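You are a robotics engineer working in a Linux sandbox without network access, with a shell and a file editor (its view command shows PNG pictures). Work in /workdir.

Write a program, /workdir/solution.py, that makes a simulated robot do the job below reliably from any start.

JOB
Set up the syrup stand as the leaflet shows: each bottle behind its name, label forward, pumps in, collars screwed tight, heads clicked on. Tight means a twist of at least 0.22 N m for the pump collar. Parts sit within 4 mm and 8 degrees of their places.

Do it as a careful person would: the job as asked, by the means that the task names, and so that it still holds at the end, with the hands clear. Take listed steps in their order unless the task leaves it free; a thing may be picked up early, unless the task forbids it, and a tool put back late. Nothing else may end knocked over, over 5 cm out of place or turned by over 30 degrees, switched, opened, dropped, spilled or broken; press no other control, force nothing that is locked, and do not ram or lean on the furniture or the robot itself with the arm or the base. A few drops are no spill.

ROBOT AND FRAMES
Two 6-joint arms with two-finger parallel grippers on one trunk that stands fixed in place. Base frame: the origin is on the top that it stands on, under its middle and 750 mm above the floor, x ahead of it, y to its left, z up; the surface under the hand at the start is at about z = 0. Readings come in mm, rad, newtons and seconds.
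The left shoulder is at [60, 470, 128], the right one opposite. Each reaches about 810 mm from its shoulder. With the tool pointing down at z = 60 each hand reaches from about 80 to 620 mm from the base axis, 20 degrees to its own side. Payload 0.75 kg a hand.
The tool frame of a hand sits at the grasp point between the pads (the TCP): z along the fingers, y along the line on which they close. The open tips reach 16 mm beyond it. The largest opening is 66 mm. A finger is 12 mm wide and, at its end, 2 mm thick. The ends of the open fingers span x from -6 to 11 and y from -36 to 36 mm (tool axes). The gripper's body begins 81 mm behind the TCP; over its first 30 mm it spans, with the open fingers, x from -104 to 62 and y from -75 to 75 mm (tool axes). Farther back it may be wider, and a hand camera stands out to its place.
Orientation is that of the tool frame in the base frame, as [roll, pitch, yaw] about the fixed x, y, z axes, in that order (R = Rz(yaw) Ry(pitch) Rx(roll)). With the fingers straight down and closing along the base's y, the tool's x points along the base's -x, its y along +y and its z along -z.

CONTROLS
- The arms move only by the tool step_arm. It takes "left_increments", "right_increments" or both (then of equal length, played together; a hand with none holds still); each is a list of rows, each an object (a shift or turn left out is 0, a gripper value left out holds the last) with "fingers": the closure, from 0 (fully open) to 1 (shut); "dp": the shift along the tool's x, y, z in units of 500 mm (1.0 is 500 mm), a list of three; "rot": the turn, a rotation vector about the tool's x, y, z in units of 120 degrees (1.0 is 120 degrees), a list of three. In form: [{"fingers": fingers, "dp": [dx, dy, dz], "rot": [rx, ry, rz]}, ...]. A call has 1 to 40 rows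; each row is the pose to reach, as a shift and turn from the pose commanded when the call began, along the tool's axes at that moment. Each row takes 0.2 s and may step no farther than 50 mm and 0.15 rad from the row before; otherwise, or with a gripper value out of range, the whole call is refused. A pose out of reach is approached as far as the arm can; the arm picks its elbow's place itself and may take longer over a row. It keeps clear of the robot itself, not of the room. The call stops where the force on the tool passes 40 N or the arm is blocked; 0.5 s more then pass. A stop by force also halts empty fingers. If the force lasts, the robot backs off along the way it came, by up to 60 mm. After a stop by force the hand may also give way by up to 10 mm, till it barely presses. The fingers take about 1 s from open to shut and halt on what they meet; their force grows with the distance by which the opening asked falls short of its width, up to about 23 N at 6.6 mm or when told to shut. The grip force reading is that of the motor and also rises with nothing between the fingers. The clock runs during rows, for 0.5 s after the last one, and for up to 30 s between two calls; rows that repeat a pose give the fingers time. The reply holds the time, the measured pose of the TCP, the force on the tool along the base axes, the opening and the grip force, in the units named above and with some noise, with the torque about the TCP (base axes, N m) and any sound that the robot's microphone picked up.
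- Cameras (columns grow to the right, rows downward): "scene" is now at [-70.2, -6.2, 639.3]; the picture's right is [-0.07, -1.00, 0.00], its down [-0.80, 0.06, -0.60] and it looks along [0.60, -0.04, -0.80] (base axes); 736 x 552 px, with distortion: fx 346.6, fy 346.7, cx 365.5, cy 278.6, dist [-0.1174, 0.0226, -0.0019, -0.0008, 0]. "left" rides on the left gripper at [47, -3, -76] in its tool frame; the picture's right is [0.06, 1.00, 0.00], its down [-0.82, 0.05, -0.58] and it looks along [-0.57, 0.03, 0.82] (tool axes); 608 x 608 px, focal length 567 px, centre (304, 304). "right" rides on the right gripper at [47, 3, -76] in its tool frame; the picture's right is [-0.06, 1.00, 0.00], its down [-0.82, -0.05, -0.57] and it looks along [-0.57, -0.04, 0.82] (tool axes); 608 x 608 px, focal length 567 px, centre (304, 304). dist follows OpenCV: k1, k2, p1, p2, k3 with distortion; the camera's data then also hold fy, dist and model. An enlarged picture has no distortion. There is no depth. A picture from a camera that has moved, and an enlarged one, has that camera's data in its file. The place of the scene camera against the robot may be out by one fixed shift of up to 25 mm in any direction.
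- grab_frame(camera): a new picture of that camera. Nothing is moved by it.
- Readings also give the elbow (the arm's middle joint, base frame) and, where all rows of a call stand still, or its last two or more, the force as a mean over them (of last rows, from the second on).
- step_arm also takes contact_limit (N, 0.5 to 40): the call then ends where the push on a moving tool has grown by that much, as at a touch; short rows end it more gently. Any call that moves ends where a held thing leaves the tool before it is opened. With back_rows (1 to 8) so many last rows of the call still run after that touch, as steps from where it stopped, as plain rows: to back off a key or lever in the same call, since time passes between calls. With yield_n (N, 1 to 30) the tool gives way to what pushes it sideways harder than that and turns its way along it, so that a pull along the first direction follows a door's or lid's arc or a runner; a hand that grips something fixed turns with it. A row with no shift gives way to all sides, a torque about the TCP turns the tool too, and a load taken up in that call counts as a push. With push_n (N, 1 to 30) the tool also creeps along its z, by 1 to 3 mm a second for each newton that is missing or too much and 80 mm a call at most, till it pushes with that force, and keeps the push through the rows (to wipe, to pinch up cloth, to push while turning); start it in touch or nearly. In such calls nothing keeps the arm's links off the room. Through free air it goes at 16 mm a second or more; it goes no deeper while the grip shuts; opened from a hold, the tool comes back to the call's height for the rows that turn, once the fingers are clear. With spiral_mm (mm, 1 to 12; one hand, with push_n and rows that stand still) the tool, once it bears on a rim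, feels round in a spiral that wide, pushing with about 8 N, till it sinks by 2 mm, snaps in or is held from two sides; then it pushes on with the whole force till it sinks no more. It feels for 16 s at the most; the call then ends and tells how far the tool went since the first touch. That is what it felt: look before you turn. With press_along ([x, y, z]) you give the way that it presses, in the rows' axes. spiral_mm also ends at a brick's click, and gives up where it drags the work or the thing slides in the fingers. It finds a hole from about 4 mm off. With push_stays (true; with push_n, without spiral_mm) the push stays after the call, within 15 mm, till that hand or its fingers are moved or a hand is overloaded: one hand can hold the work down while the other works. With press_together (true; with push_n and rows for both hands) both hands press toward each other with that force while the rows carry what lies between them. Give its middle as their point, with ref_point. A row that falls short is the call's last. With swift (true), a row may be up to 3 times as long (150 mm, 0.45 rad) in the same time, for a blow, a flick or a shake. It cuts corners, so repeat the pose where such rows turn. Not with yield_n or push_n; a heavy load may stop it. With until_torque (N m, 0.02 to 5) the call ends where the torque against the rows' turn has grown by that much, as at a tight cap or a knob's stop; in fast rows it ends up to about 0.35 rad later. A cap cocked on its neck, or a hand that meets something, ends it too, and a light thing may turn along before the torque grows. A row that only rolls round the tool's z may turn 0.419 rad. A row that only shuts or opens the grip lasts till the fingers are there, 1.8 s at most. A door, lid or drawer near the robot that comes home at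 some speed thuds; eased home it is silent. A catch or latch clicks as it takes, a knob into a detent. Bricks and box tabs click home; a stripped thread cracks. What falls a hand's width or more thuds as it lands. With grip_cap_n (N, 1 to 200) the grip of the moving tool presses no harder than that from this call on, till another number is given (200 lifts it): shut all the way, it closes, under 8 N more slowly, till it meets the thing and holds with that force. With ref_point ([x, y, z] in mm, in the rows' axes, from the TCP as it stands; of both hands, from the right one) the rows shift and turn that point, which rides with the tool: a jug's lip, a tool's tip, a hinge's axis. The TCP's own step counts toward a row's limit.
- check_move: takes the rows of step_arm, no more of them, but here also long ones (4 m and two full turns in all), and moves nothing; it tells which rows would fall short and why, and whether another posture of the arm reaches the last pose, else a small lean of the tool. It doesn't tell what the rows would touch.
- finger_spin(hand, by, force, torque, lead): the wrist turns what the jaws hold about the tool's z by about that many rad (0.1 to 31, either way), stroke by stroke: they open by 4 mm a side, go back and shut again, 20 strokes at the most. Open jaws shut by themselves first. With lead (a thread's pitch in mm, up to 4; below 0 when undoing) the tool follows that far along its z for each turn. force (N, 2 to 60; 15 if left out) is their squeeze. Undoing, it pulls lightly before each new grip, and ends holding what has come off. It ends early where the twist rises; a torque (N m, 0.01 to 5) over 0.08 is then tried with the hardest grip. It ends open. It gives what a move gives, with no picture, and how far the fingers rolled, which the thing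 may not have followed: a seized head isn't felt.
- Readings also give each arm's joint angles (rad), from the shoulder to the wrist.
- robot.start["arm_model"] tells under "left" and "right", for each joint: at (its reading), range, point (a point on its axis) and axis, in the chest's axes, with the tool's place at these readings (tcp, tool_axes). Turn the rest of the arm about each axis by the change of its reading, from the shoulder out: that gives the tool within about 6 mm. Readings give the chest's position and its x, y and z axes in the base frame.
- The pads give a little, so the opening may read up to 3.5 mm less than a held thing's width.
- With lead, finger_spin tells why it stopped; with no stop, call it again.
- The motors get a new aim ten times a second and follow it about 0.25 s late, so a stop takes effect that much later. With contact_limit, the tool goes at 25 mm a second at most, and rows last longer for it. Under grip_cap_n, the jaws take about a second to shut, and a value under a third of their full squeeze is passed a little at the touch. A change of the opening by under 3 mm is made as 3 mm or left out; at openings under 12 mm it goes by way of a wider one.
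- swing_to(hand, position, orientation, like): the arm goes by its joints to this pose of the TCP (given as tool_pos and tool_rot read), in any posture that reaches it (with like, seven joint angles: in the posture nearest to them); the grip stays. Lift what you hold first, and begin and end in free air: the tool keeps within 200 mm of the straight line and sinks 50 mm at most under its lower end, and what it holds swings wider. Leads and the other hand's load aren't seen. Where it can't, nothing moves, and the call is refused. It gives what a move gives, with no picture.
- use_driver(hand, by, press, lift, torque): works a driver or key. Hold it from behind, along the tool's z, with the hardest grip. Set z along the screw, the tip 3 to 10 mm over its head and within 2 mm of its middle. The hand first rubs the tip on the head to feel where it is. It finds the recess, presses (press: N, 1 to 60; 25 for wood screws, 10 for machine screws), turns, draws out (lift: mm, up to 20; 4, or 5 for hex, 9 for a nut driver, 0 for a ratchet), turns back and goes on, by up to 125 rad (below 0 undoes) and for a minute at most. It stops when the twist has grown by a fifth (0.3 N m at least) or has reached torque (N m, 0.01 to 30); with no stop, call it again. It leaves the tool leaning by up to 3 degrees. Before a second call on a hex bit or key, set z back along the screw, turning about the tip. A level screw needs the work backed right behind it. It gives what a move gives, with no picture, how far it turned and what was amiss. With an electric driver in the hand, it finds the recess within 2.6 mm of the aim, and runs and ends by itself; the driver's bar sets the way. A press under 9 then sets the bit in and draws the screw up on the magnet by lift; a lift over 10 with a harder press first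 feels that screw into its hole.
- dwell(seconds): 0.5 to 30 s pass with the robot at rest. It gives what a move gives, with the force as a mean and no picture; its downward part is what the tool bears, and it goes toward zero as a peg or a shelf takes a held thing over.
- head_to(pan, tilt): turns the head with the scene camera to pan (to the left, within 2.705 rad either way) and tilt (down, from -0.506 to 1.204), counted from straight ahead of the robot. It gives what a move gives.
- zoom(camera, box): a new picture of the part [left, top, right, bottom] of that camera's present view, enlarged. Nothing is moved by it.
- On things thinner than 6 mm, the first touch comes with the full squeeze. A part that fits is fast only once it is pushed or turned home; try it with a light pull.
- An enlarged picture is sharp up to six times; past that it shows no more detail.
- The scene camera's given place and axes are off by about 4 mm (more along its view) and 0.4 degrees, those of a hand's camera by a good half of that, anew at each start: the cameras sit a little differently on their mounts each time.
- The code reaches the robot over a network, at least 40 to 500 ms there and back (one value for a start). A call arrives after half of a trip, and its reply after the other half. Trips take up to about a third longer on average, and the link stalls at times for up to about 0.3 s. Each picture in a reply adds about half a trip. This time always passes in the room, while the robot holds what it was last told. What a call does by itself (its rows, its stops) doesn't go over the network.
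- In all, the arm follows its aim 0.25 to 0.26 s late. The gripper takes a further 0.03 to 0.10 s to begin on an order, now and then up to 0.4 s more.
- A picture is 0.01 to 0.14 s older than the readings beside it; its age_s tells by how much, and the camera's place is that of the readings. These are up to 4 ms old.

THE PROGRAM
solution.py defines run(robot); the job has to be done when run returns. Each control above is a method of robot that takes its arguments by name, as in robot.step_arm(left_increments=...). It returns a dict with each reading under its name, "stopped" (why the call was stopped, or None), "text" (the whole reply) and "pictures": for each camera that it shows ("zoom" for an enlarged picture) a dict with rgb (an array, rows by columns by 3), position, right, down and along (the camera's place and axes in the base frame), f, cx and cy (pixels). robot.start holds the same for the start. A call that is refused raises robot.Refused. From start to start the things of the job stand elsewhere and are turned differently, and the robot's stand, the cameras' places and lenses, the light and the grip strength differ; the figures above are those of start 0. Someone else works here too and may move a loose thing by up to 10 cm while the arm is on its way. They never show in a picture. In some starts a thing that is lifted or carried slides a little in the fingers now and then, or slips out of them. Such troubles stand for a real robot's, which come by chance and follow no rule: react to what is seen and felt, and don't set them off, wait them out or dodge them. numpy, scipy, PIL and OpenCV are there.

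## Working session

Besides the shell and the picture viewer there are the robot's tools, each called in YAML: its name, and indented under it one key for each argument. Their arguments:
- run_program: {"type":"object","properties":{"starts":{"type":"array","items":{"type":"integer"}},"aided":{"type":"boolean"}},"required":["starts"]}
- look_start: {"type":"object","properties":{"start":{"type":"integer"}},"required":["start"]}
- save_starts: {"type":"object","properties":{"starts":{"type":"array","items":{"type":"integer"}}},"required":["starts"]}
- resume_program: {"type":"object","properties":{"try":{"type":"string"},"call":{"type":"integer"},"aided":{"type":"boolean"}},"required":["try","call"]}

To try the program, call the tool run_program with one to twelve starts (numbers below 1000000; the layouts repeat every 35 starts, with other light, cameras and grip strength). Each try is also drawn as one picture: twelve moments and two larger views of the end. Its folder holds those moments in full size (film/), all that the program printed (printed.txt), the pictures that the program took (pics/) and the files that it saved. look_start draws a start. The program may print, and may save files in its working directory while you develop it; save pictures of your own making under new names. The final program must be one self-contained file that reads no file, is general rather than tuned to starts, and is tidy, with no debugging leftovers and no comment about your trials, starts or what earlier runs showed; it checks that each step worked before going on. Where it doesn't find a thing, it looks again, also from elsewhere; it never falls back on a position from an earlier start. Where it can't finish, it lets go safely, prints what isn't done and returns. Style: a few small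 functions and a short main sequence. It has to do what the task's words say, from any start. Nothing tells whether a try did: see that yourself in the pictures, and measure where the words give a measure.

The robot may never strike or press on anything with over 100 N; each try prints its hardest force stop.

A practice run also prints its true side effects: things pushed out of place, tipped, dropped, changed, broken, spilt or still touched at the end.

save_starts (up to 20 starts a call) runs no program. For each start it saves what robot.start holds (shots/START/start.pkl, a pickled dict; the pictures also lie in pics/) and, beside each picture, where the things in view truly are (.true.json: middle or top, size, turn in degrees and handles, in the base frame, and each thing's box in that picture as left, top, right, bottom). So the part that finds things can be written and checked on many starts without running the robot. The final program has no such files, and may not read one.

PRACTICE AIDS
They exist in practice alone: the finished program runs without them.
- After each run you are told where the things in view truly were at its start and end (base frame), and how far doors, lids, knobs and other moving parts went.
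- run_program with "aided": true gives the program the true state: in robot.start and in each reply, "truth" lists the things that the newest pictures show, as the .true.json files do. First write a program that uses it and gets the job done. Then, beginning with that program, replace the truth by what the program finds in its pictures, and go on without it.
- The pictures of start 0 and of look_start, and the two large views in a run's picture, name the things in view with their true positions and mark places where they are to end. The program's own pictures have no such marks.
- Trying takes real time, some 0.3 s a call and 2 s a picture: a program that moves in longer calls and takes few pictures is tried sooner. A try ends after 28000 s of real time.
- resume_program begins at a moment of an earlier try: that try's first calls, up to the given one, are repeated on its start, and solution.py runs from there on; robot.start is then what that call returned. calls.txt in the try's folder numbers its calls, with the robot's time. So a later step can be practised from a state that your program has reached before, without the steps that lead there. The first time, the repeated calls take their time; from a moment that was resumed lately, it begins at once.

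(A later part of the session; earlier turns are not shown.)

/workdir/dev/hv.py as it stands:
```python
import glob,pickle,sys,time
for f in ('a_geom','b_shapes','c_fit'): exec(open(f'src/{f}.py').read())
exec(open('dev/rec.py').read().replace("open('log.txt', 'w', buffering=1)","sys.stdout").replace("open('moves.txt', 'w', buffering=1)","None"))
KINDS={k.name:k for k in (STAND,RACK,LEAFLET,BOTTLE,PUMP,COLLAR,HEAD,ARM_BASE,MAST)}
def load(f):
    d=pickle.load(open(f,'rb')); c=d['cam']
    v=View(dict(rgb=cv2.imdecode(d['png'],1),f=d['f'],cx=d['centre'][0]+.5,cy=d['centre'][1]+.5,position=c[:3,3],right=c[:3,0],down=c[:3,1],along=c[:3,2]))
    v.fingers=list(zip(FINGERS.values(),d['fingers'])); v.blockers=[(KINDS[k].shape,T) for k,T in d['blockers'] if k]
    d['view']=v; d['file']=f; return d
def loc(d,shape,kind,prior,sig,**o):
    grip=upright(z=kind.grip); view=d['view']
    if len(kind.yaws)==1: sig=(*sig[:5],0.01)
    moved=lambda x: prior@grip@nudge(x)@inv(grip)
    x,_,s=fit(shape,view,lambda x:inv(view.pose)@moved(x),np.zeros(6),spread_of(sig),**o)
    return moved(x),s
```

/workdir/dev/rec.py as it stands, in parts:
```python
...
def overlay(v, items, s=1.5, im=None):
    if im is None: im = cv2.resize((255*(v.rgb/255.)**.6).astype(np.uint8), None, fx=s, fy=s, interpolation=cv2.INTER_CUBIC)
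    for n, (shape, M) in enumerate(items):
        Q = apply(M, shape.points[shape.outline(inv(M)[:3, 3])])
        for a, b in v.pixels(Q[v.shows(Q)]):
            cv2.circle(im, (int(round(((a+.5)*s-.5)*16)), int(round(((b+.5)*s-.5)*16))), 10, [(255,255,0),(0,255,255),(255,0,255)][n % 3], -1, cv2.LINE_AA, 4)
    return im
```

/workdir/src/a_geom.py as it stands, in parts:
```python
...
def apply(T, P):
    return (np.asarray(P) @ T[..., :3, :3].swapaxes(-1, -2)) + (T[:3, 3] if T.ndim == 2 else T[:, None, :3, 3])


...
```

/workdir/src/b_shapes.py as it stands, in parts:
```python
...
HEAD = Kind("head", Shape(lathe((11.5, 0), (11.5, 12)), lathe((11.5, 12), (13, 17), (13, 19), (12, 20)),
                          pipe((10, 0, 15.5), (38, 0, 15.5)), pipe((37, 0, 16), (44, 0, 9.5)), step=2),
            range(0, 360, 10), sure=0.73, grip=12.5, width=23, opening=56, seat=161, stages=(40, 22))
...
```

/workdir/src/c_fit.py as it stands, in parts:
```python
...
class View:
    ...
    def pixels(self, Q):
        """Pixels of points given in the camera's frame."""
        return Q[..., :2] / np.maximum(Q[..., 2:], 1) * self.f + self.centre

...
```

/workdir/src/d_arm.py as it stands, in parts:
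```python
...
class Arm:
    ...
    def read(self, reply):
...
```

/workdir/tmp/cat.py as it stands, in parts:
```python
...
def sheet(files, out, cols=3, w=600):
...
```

View /workdir/tmp/b.png

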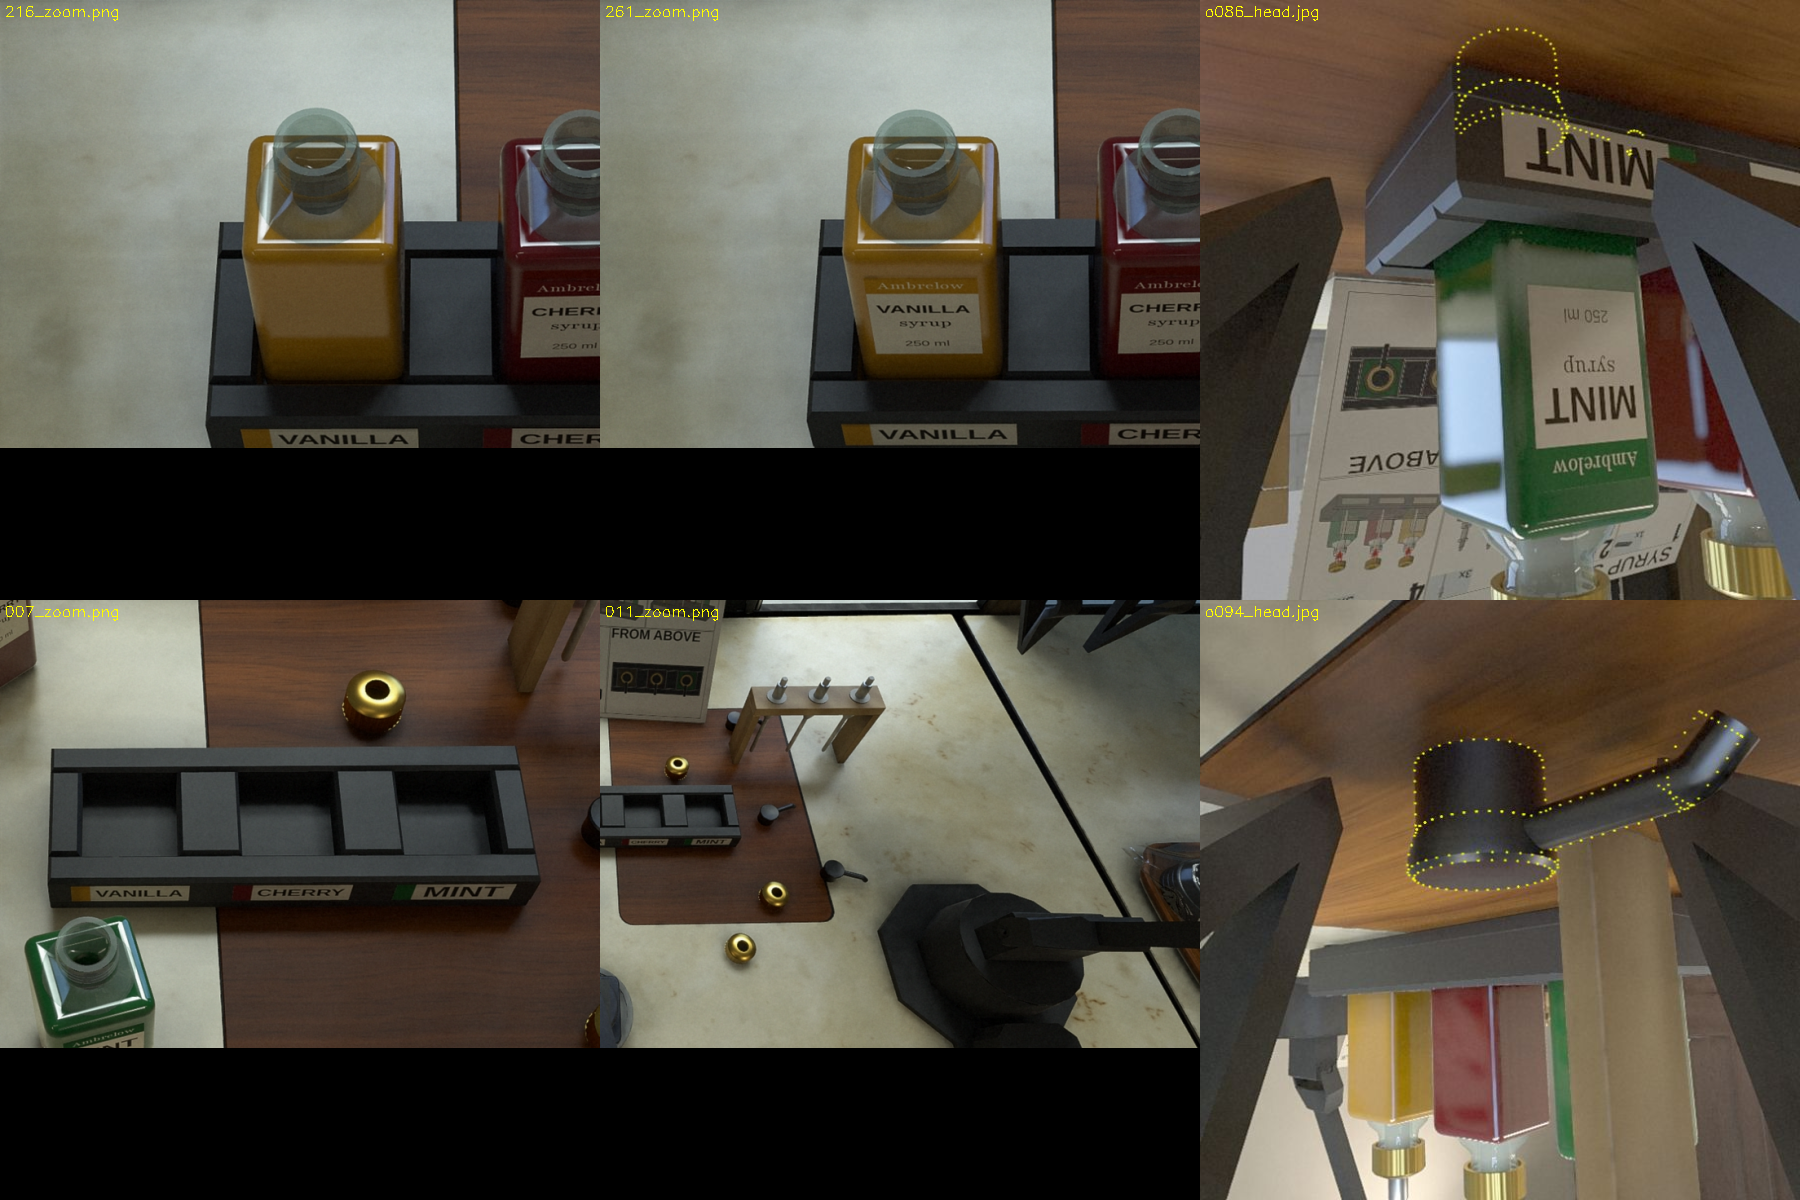

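```bash
cd /workdir && sed -n '58,73p' runs/026_start38/log.txt | cut -c1-160; sed -n '/head on -85/,/head clicked/p' runs/026_start0/log.txt | cut -c1-200; for s in 0 22; do grep -A22 'head on 85' runs/026_start$s/log.txt | grep -E 'creep|_head|collar' | cut -c1-190 | head -7; done
```

```text
     #77 t184 settle 0 [ 0.8  0.4 -1.3]
   #80 t188 PICKED bottle left open 26.7 grip pt [ 0.6 -0.5 10.8]
   #81 t192 travel left (258.2 -37.3 186.3 yaw -90 tilt 20)
    #82 t192 locate o008_stand (257.7 -40.4 0.0 yaw 0 lean 0.0) moved [0. 0. 0.] [ 0.  0. -0.] sup 0.00
    #85 t194 locate o009_stand (257.7 -40.4 0.0 yaw 0 lean 0.0) moved [0. 0. 0.] [ 0.  0. -0.] sup 0.00
     #92 t203 creep 7  off [-0.1 -1.2  4.1] z/F 34.0/-2 28.2/-6 22.6/0 14.7/-1 8.8/-1 4.0/8 4.1/-6 lat 1.2 1.0 1.2 1.2 1.2
    #96 t208 locate o010_bottle (257.2 -39.5 8.7 yaw -178 lean 0.2) moved [-0.5  0.9 -1.3] [-0.2  0.1  1.4] sup 0.78
    #100 t214 locate scene bottle (256.3 -39.5 10.0 yaw -177 lean 0.0) moved [-0.9 -0.1  0. ] [ 0.  -0.   1.3] sup 0.72
   faces {0: 1.0}
== #100 t214 bottle in 85
   faces {180: 0.0, 270: 0.0}
   #102 t221 travel left (164.9 436.4 215.0 yaw -78 tilt 15)
    #103 t221 locate o011_bottle (212.0 261.1 -1.6 yaw 12 lean 0.0) moved [ 0.5 -0.8 -1. ] [-0.  -0.  -0.6] sup 0.85
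   faces {180: 0.0, 270: 0.0, 90: 0.0}
   #103 t221 PICK bottle (212.0 261.1 -1.6 yaw 12 lean 0.0) cost 0
   #105 t231 travel left (212.0 261.1 172.4 yaw 57 tilt 0)
== #535 t1084 head on -85
   #535 t1084 PICK head (300.1 -253.4 0.1 yaw -64 lean 0.0) cost 85
   #537 t1096 travel right (283.9 -289.6 52.2 yaw 66 tilt 45)
    #538 t1096 locate o081_head (301.6 -254.5 0.7 yaw -66 lean 0.0) moved [ 1.5 -1.1  0.7] [ 0.   0.  -1.6] sup 0.79
     #542 t1104 creep 3  off [-1.6  2.4 -0.8] z/F 11.8/1 7.3/1 -0.8/0 lat 13.3 5.4 2.9
    #543 t1104 locate o082_head (301.7 -254.4 0.6 yaw -63 lean 0.0) moved [ 0.1  0.1 -0.1] [0.  0.  2.7] sup 0.76
     #544 t1107 settle 1 [ 0.4 -0.5  0.7]
   #547 t1111 PICKED head right open 24.0 grip pt [-0.1 -0.9 12.7]
   #548 t1119 travel right (221.4 -139.4 232.5 yaw -41 tilt 44)
    #549 t1119 locate o083_collar (260.7 -172.2 131.3 yaw -0 lean 0.0) moved [-0.3  0.4 -0.2] [ 0. -0.  0.] sup 0.87
    #552 t1124 locate o084_collar (261.0 -172.6 131.5 yaw -0 lean 0.0) moved [0. 0. 0.] [ 0.  0. -0.] sup 0.00
     #560 t1137 creep 8  off [0.2 0.2 3.5] z/F 21.1/-2 20.6/-1 15.6/3 13.0/4 8.8/3 6.5/8 3.6/15 3.5/-3 lat 1.7 1.4 1.0 0.7 0.3
    #564 t1142 locate o085_head (261.7 -172.8 170.4 yaw 178 lean 0.6) moved [ 1.  -0.6 -0.4] [-0.5  0.3 -2. ] sup 0.65
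== #564 t1142 head clicked 85
    #483 t986 locate o071_head (215.8 -398.3 0.3 yaw -96 lean 0.0) moved [ 0.2 -0.4  0.6] [0.  0.  3.9] sup 0.76
     #487 t994 creep 3  off [-0.4  0.3  1. ] z/F 16.1/3 8.5/4 1.0/5 lat 8.3 5.7 0.5
    #488 t994 locate o072_head (216.1 -398.6 0.5 yaw -95 lean 0.0) moved [ 0.3 -0.2  0.2] [ 0.  -0.   0.7] sup 0.68
    #493 t1007 locate o073_collar (262.0 -2.5 131.8 yaw -0 lean 0.0) moved [ 0.2 -0.1  0.3] [ 0. -0. -0.] sup 0.96
    #496 t1012 locate o074_collar (261.6 -2.6 131.6 yaw -0 lean 0.0) moved [-0.2 -0.3  0.1] [ 0. -0.  0.] sup 0.90
     #503 t1023 creep 7  off [-0.1  1.6  4.9] z/F 18.5/1 15.0/1 11.6/2 8.2/0 7.7/4 5.1/8 4.9/2 lat 0.2 0.4 0.5 2.3 1.6
    #507 t1028 locate o075_head (261.5 -2.2 171.9 yaw 179 lean 2.1) moved [-0.1  0.5  0.8] [-1.6  1.3 -0.2] sup 0.80
    #448 t803 locate o067_head (272.5 -354.6 -1.3 yaw -94 lean 0.0) moved [-0.8 -0.  -0.6] [-0.   0.   3.6] sup 0.76
     #452 t809 creep 3  off [-0.5  0.7  0.5] z/F 15.3/3 8.1/3 0.5/4 lat 10.0 4.3 0.8
    #453 t809 locate o068_head (272.5 -355.1 -0.9 yaw -94 lean 0.0) moved [-0.1 -0.6  0.4] [-0.   0.   0.1] sup 0.70
    #459 t822 locate o069_collar (262.6 -10.6 131.4 yaw 29 lean 0.0) moved [-0.8 -0.9 -0.1] [-0.  0.  0.] sup 0.98
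    #462 t825 locate o070_collar (262.5 -10.6 131.5 yaw 29 lean 0.0) moved [-1.  -0.9  0. ] [ 0.  0. -0.] sup 0.98
     #469 t834 creep 7  off [-0.   1.1  4.8] z/F 18.2/0 17.0/-1 12.0/2 7.5/3 7.4/4 4.8/9 4.8/2 lat 1.5 0.6 0.6 1.1 1.1
    #473 t839 locate o071_head (262.3 -11.5 172.1 yaw 179 lean 0.7) moved [-0.2 -0.9  1.1] [-0.4  0.5 -0. ] sup 0.68
```

```bash
cd /workdir && cat > tmp/hd.py <<'E'
exec(open('dev/hv.py').read())
sys.path.insert(0,'tmp'); from cat import sheet
ims=[]
for f in ('38/o099','38/o102','38/o104','22/o068','0/o072','0/o085'):
    d=load('runs/026_start%s_head.pkl'%f); v=d['view']; T=d['pose']
    im=overlay(v,[(HEAD.shape,inv(v.pose)@T)],2); c=(v.pixels(apply(inv(v.pose)@T,[15,0,10]))*2).astype(int).clip(330,1216-330)
    ims.append(im[c[1]-330:c[1]+330,c[0]-330:c[0]+330,::-1].copy())
sheet(ims,'tmp/b.png',3,600)
E
python3 tmp/hd.py
```

```text
(no output)
```

View /workdir/tmp/b.png

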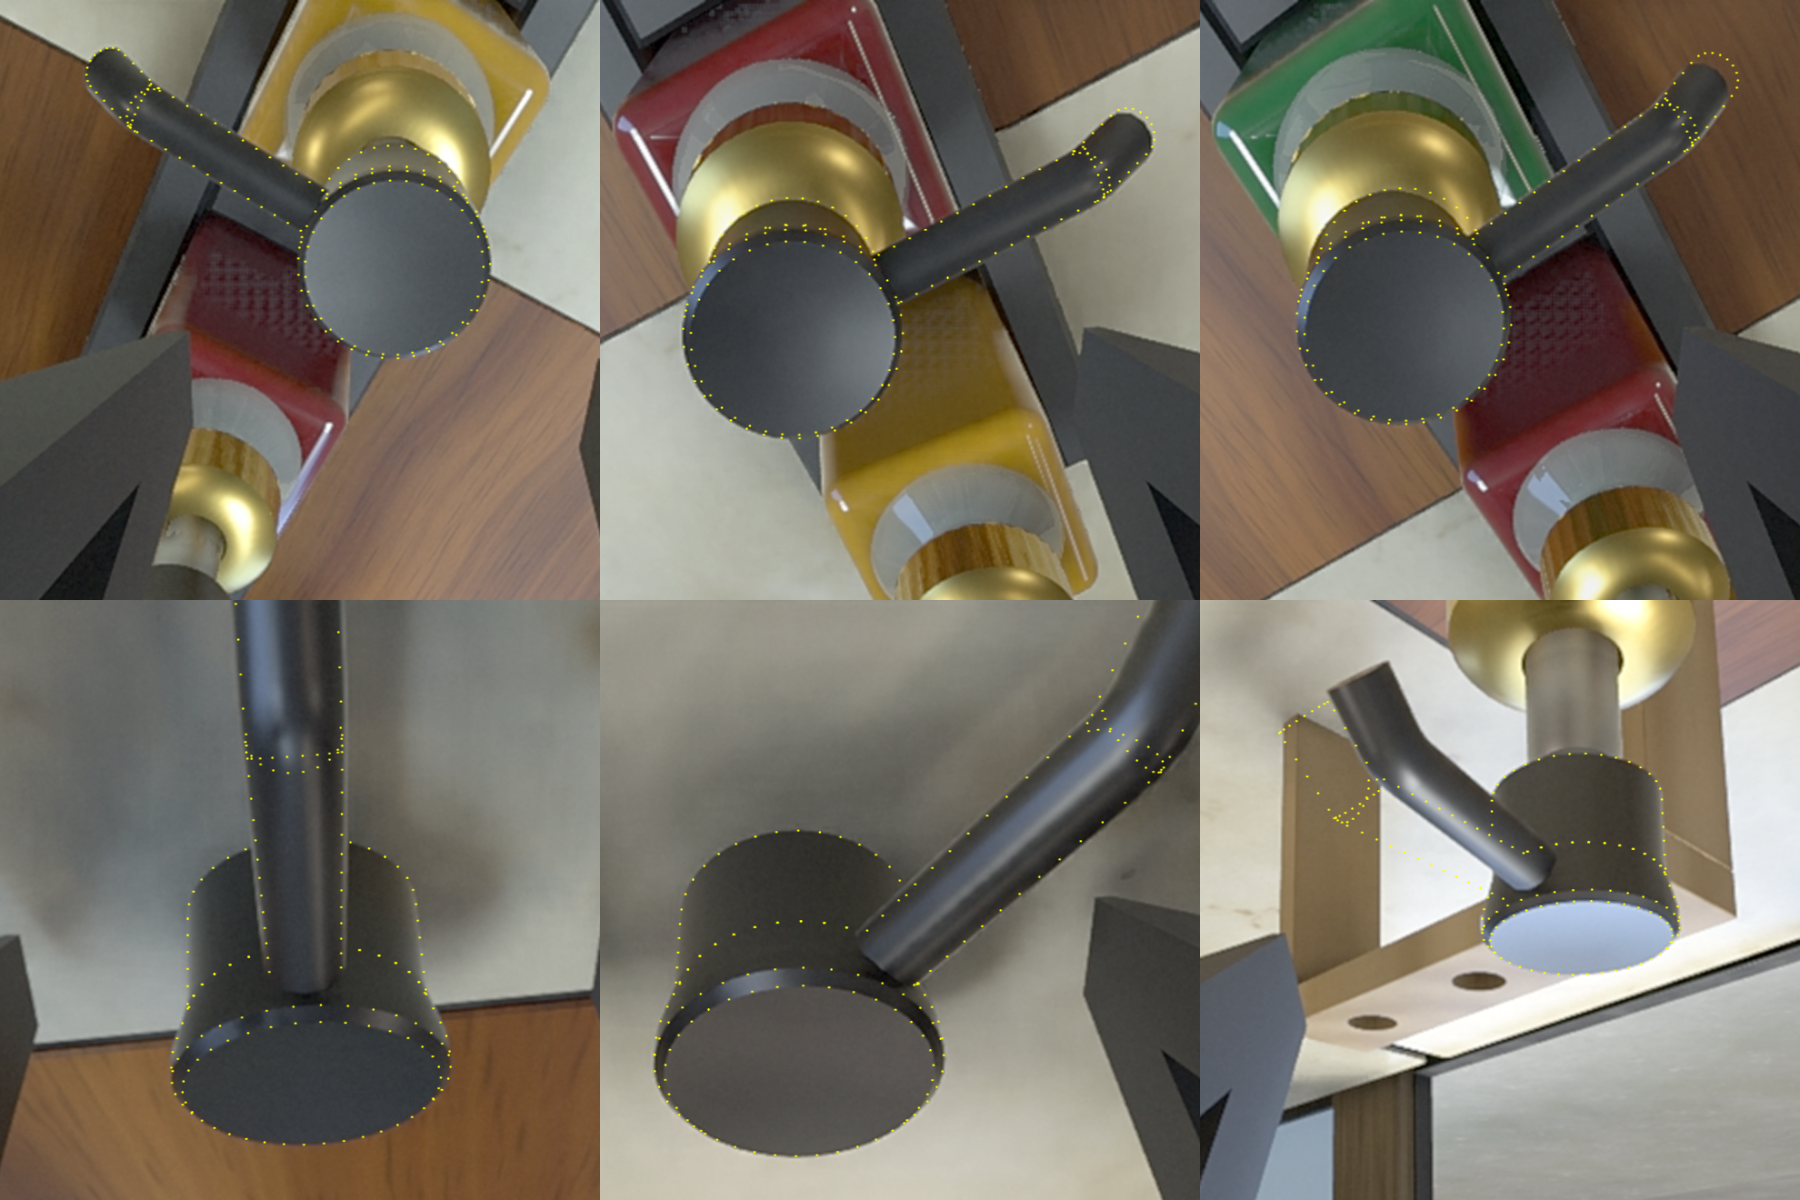

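```bash
cd /workdir && ls && wc -l src/* dev/*.py && cat src/a_geom.py src/b_shapes.py
```

```text
__pycache__
build.sh
dev
old
pics
runs
shots
solution.py
src
start0
tmp
    81 src/a_geom.py
   155 src/b_shapes.py
   138 src/c_fit.py
   158 src/d_arm.py
   263 src/e_cell.py
   293 src/f_job.py
    25 dev/data.py
    10 dev/e1.py
    28 dev/e10.py
    13 dev/e11.py
    14 dev/e12.py
    11 dev/e13.py
    35 dev/e2.py
    34 dev/e3.py
    38 dev/e4.py
    15 dev/e5.py
    14 dev/e6.py
    11 dev/e7.py
    70 dev/e8.py
    16 dev/e9.py
     9 dev/ed.py
    82 dev/edge0.py
    15 dev/hv.py
    28 dev/kin0.py
    21 dev/meas.py
    38 dev/plan_test.py
    33 dev/rec.py
    20 dev/resume.py
    17 dev/tools.py
    57 dev/trace.py
   118 dev/vis0.py
    37 dev/x0.py
  1897 total
from collections import Counter
from dataclasses import dataclass, field
from itertools import product

import cv2
import numpy as np
from numpy.linalg import inv, norm
from scipy.optimize import linear_sum_assignment
from scipy.spatial import ConvexHull
from scipy.spatial.transform import Rotation


class Trouble(Exception):
    """A step did not work out."""


# ---------------------------------------------------------------- frames (mm, degrees)

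def frame(p=(0, 0, 0), R=np.eye(3)):
    T = np.zeros(np.broadcast_shapes(np.shape(p)[:-1], R.shape[:-2]) + (4, 4))
    T[..., :3, :3], T[..., :3, 3], T[..., 3, 3] = R, p, 1
    return T


def nudge(x):
    """Frame from a shift and a rotation vector."""
    return frame(x[:3], cv2.Rodrigues(np.radians(x[3:6]))[0])


def upright(x=0, y=0, z=0, yaw=0):
    return nudge([x, y, z, 0, 0, yaw])


def raised(T, dz):
    return upright(z=dz) @ T


def at_least(T, z):
    """The poses, raised to height z where they are lower."""
    return frame(np.maximum(T[..., :3, 3], [-np.inf, -np.inf, z]), T[..., :3, :3])


def apart(A, B):
    """Distance between two poses, seen from above."""
    return norm((A - B)[..., :2, 3], axis=-1)


def grid(*ranges):
    return np.array(list(product(*[np.arange(*r) for r in ranges])), float)


def apply(T, P):
    return (np.asarray(P) @ T[..., :3, :3].swapaxes(-1, -2)) + (T[:3, 3] if T.ndim == 2 else T[:, None, :3, 3])


def rotvec(T):
    return Rotation.from_matrix(T[..., :3, :3]).as_rotvec()


def yaw_of(T):
    return np.degrees(np.arctan2(T[1, 0], T[0, 0]))


def lean_of(T):
    return np.degrees(np.arccos(np.clip(T[2, 2], -1, 1)))


def wrap(angle):
    return (angle + 180) % 360 - 180


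def spread_of(*sigmas):
    return np.diag(np.square(np.hstack(sigmas).astype(float)))


DOWN = nudge([0, 0, 0, 0, 180, 0])


def hand_pose(p, yaw, tilt=0):
    """Tool pose whose camera looks towards `yaw`, with the fingers tilted that way by `tilt`."""
    return upright(*p, yaw) @ nudge([0, 0, 0, 0, -tilt, 0]) @ DOWN


# ---------------------------------------------------------------- shapes

def box(x0, x1, y0, y1, z0, z1):
    return [(x, y, z) for x in (x0, x1) for y in (y0, y1) for z in (z0, z1)]


def lathe(*profile, n=36):
    a = np.arange(n) * 2 * np.pi / n
    return np.vstack([np.c_[r * np.cos(a), r * np.sin(a), np.full(n, z)] for r, z in profile])


class Shape:
    """A union of convex pieces, with sample points along their edges.

    `lines` are seen but hide nothing; `blanks` are solid but show no edges."""

    def __init__(self, *pieces, lines=(), blanks=(), step=3.0):
        self.planes = [np.unique(ConvexHull(pts).equations.round(4), axis=0) for pts in (*pieces, *blanks)]
        rows = []
        for pts in map(np.array, (*pieces, *lines)):
            hull = ConvexHull(pts)
            for i, others in enumerate(hull.neighbors):
                for j in others[others > i]:
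                    n1, n2 = hull.equations[[i, j], :3]
                    if n1 @ n2 < 0.99999:
                        a, b = pts[np.intersect1d(hull.simplices[i], hull.simplices[j])]
                        size = norm(b - a)
                        n = max(1, round(size / step))
                        rows += [np.r_[a + (b - a) * (k + 0.5) / n, (b - a) / size, n1, n2, size / n / step]
                                 for k in range(n)]
        self.points, self.along, self.n1, self.n2, weight = np.split(np.array(rows), [3, 6, 9, 12], axis=1)
        self.weight = weight[:, 0]
        self.crease = (self.n1 * self.n2).sum(1) < 0.94
        self.sparse = self.points[np.unique(self.points // 14, axis=0, return_index=True)[1]]

    def hides(self, P, eye):
        """Which of the points are hidden from `eye` by this shape."""
        hidden = np.zeros(len(P), bool)
        for planes in self.planes:
            start, rate = P @ planes[:, :3].T + planes[:, 3] + 0.15, (eye - P) @ planes[:, :3].T
            t = -start / np.where(np.abs(rate) < 1e-9, 1e-9, rate)
            enter, leave = np.where(rate <= -1e-9, t, 0).max(1), np.where(rate > -1e-9, t, 1).min(1)
            hidden |= np.maximum(enter, 0) < np.minimum(leave, 1)
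        return hidden

    def outline(self, eye):
        """Indices of the edge points that show from `eye`."""
        front1, front2 = (((eye - self.points) * n).sum(1) > 0 for n in (self.n1, self.n2))
        i = np.flatnonzero((front1 != front2) | (front1 & self.crease))
        return i[~self.hides(self.points[i], eye)]

    def distance(self, P, far=70):
        """Lower bound of the distance from each point to the shape."""
        d = np.full(P.shape[:-1], float(far))
        near = ((P > self.sparse.min(0) - far) & (P < self.sparse.max(0) + far)).all(-1)
        d[near] = np.min([(P[near] @ planes[:, :3].T + planes[:, 3]).max(-1) for planes in self.planes], axis=0)
        return d


def bar(x0, x1, y0, y1):
    return box(x0, x1, y0, y1, 10, 31) + box(x0 + 2, x1 - 2, y0 + 2, y1 - 2, 31, 34)


def ring(r, z):
    return lathe((r, z), (0, z - 0.05))


def pipe(a, b):
    turn = Rotation.align_vectors([np.subtract(b, a)], [[0, 0, 1]])[0].as_matrix()
    return apply(frame(a, turn), lathe((3, 0), (3, norm(np.subtract(b, a))), n=20))


def rounded(corners, r):
    ball = lathe(*[(r * np.cos(a), r * np.sin(a)) for a in np.linspace(-1.5, 1.5, 11)], n=20)
    return np.vstack([ball + corner for corner in corners])


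def finger(side):
    return [(x * wide, side * y, z) for z, wide, ys in ((18, 7.5, (0, 2)), (-4, 14, (0, 9)), (-56, 29, (6, 31)))
            for x in (-1, 1) for y in ys]


def hand_balls(opening):
    """The hand as balls (x, y, z, radius) in the tool's frame."""
    fingers = [(x * wide, side * (opening / 2 + out), z, r) for x, side in product((-1, 1), repeat=2) for z, wide, out, r
               in ((13, 4, 2, 3), (2, 6, 4.5, 4.5), (-14, 9, 8.5, 7), (-34, 12, 13.5, 9.5), (-58, 14, 19, 13))]
    rail = [(x, y, -88, 20) for x in (-12, 12) for y in (-58, -20, 20, 58)]
    body = [(48, 0, -84, 18), (-85, 0, -110, 34), (-50, 0, -120, 25), (0, 0, -135, 40), (0, 0, -185, 40)]
    return np.array(fingers + rail + body)


# ---------------------------------------------------------------- the things of the job

@dataclass(eq=False)
class Kind:
    name: str
    shape: Shape
    yaws: range = range(1)  # the turns about the upright that look different
    step: float = 3         # how finely pictures are searched for it
    sure: float = 0.62      # the least match that counts as found
    grip: float = 0         # the height at which it is gripped
    width: float = 0        # the opening that is read there
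    opening: float = 0      # the opening with which the fingers go round it
    seat: float = 0         # its height over the pocket's floor when it has been put on
    stages: tuple = ()      # the two heights over that at which it is lined up by eye


@dataclass(eq=False)
class Thing:
    kind: Kind
    pose: np.ndarray
    quality: float = 1      # how well it matched the picture it was found in
    hue: float = 0
    faces: dict = field(default_factory=dict)  # of a bottle: whether each face seen has the label
    tried: list = field(default_factory=list)  # the arms and grasps with which moving it has failed


@dataclass(eq=False)
class Slot:
    y: float
    hue: float
    parts: list = field(default_factory=list)
    done: int = 0


STAND = Kind("stand", Shape(bar(26, 42, -128, 128), bar(-42, -26, -128, 128), *[
    bar(-26, 26, a, b) for a, b in ((-128, -111), (-59, -26), (26, 59), (111, 128))], step=4), range(-21, 22, 3), 6)
RACK = Kind("rack", Shape(box(-20, 20, -85, 85, 110, 124), box(-20, 20, -85, -75, 0, 110),
                          box(-20, 20, 75, 85, 0, 110), step=5), range(-20, 21, 5), 6)
LEAFLET = Kind("leaflet", Shape(box(-96, 96, -210, 210, 0, 0) + box(38, 38, -210, 210, 265, 265), step=12),
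               range(-20, 21, 4), 10)
BOTTLE = Kind("bottle", Shape(rounded(box(-19.8, 19.8, -19.8, 19.8, 5, 100.5), 4.5),
                              blanks=[lathe((13.4, 105), (13.4, 132.6), n=12)],
                              lines=[ring(13.4, 132.8), ring(9.3, 132.8), ring(20.7, 105.5),
                                     box(-24.4, 24.4, -24.4, 24.4, 100, 100) + [(0, 0, 99.9)]]),
              range(0, 90, 10), 4, 0.67, grip=121, width=26, opening=48, seat=0, stages=(45, 40))
PUMP = Kind("pump", Shape(lathe((13, 0), (13, 2)), lathe((6.5, 2), (6.5, 22), (5.5, 24)),
                          lathe((4, 24), (4, 33), (3, 34)), lathe((8, 0), (8, -30), (4, -40)),
                          lathe((3, -40), (3, -115), (1.5, -118)), step=2),
            grip=14.5, width=12, opening=34, seat=132, stages=(140, 136))
COLLAR = Kind("collar", Shape(lathe((17, 0), (17, 15), (12.5, 17.6), (7.2, 19)), step=2),
              sure=0.73, grip=12, width=33, opening=52, seat=128, stages=(72, 42))
HEAD = Kind("head", Shape(lathe((11.5, 0), (11.5, 12)), lathe((11.5, 12), (13, 17), (13, 19), (12, 20)),
                          pipe((10, 0, 15.5), (38, 0, 15.5)), pipe((37, 0, 16), (44, 0, 9.5)), step=2),
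            range(0, 360, 10), sure=0.73, grip=12.5, width=23, opening=56, seat=161, stages=(40, 22))
ARM_BASE = Kind("arm base", Shape(apply(upright(yaw=22.5), lathe((110, 0), (110, 10), n=8)),
                                  lathe((98, 0), (98, 130), n=12), step=20))
MAST = Kind("mast", Shape(lathe((55, 0), (55, 15), n=12),
                          box(-25, 25, -25, 25, 0, 0) + box(-100, -45, -25, 25, 400, 400), step=20))
FINGERS = {side: Shape(finger(side)) for side in (-1, 1)}

TABLE = ((20, 500), (-500, 370))  # where things are looked for
TIGHT, CLICKED = 121.5, 156       # heights over the pocket's floor of a screwed-down collar and a clicked-on head
```

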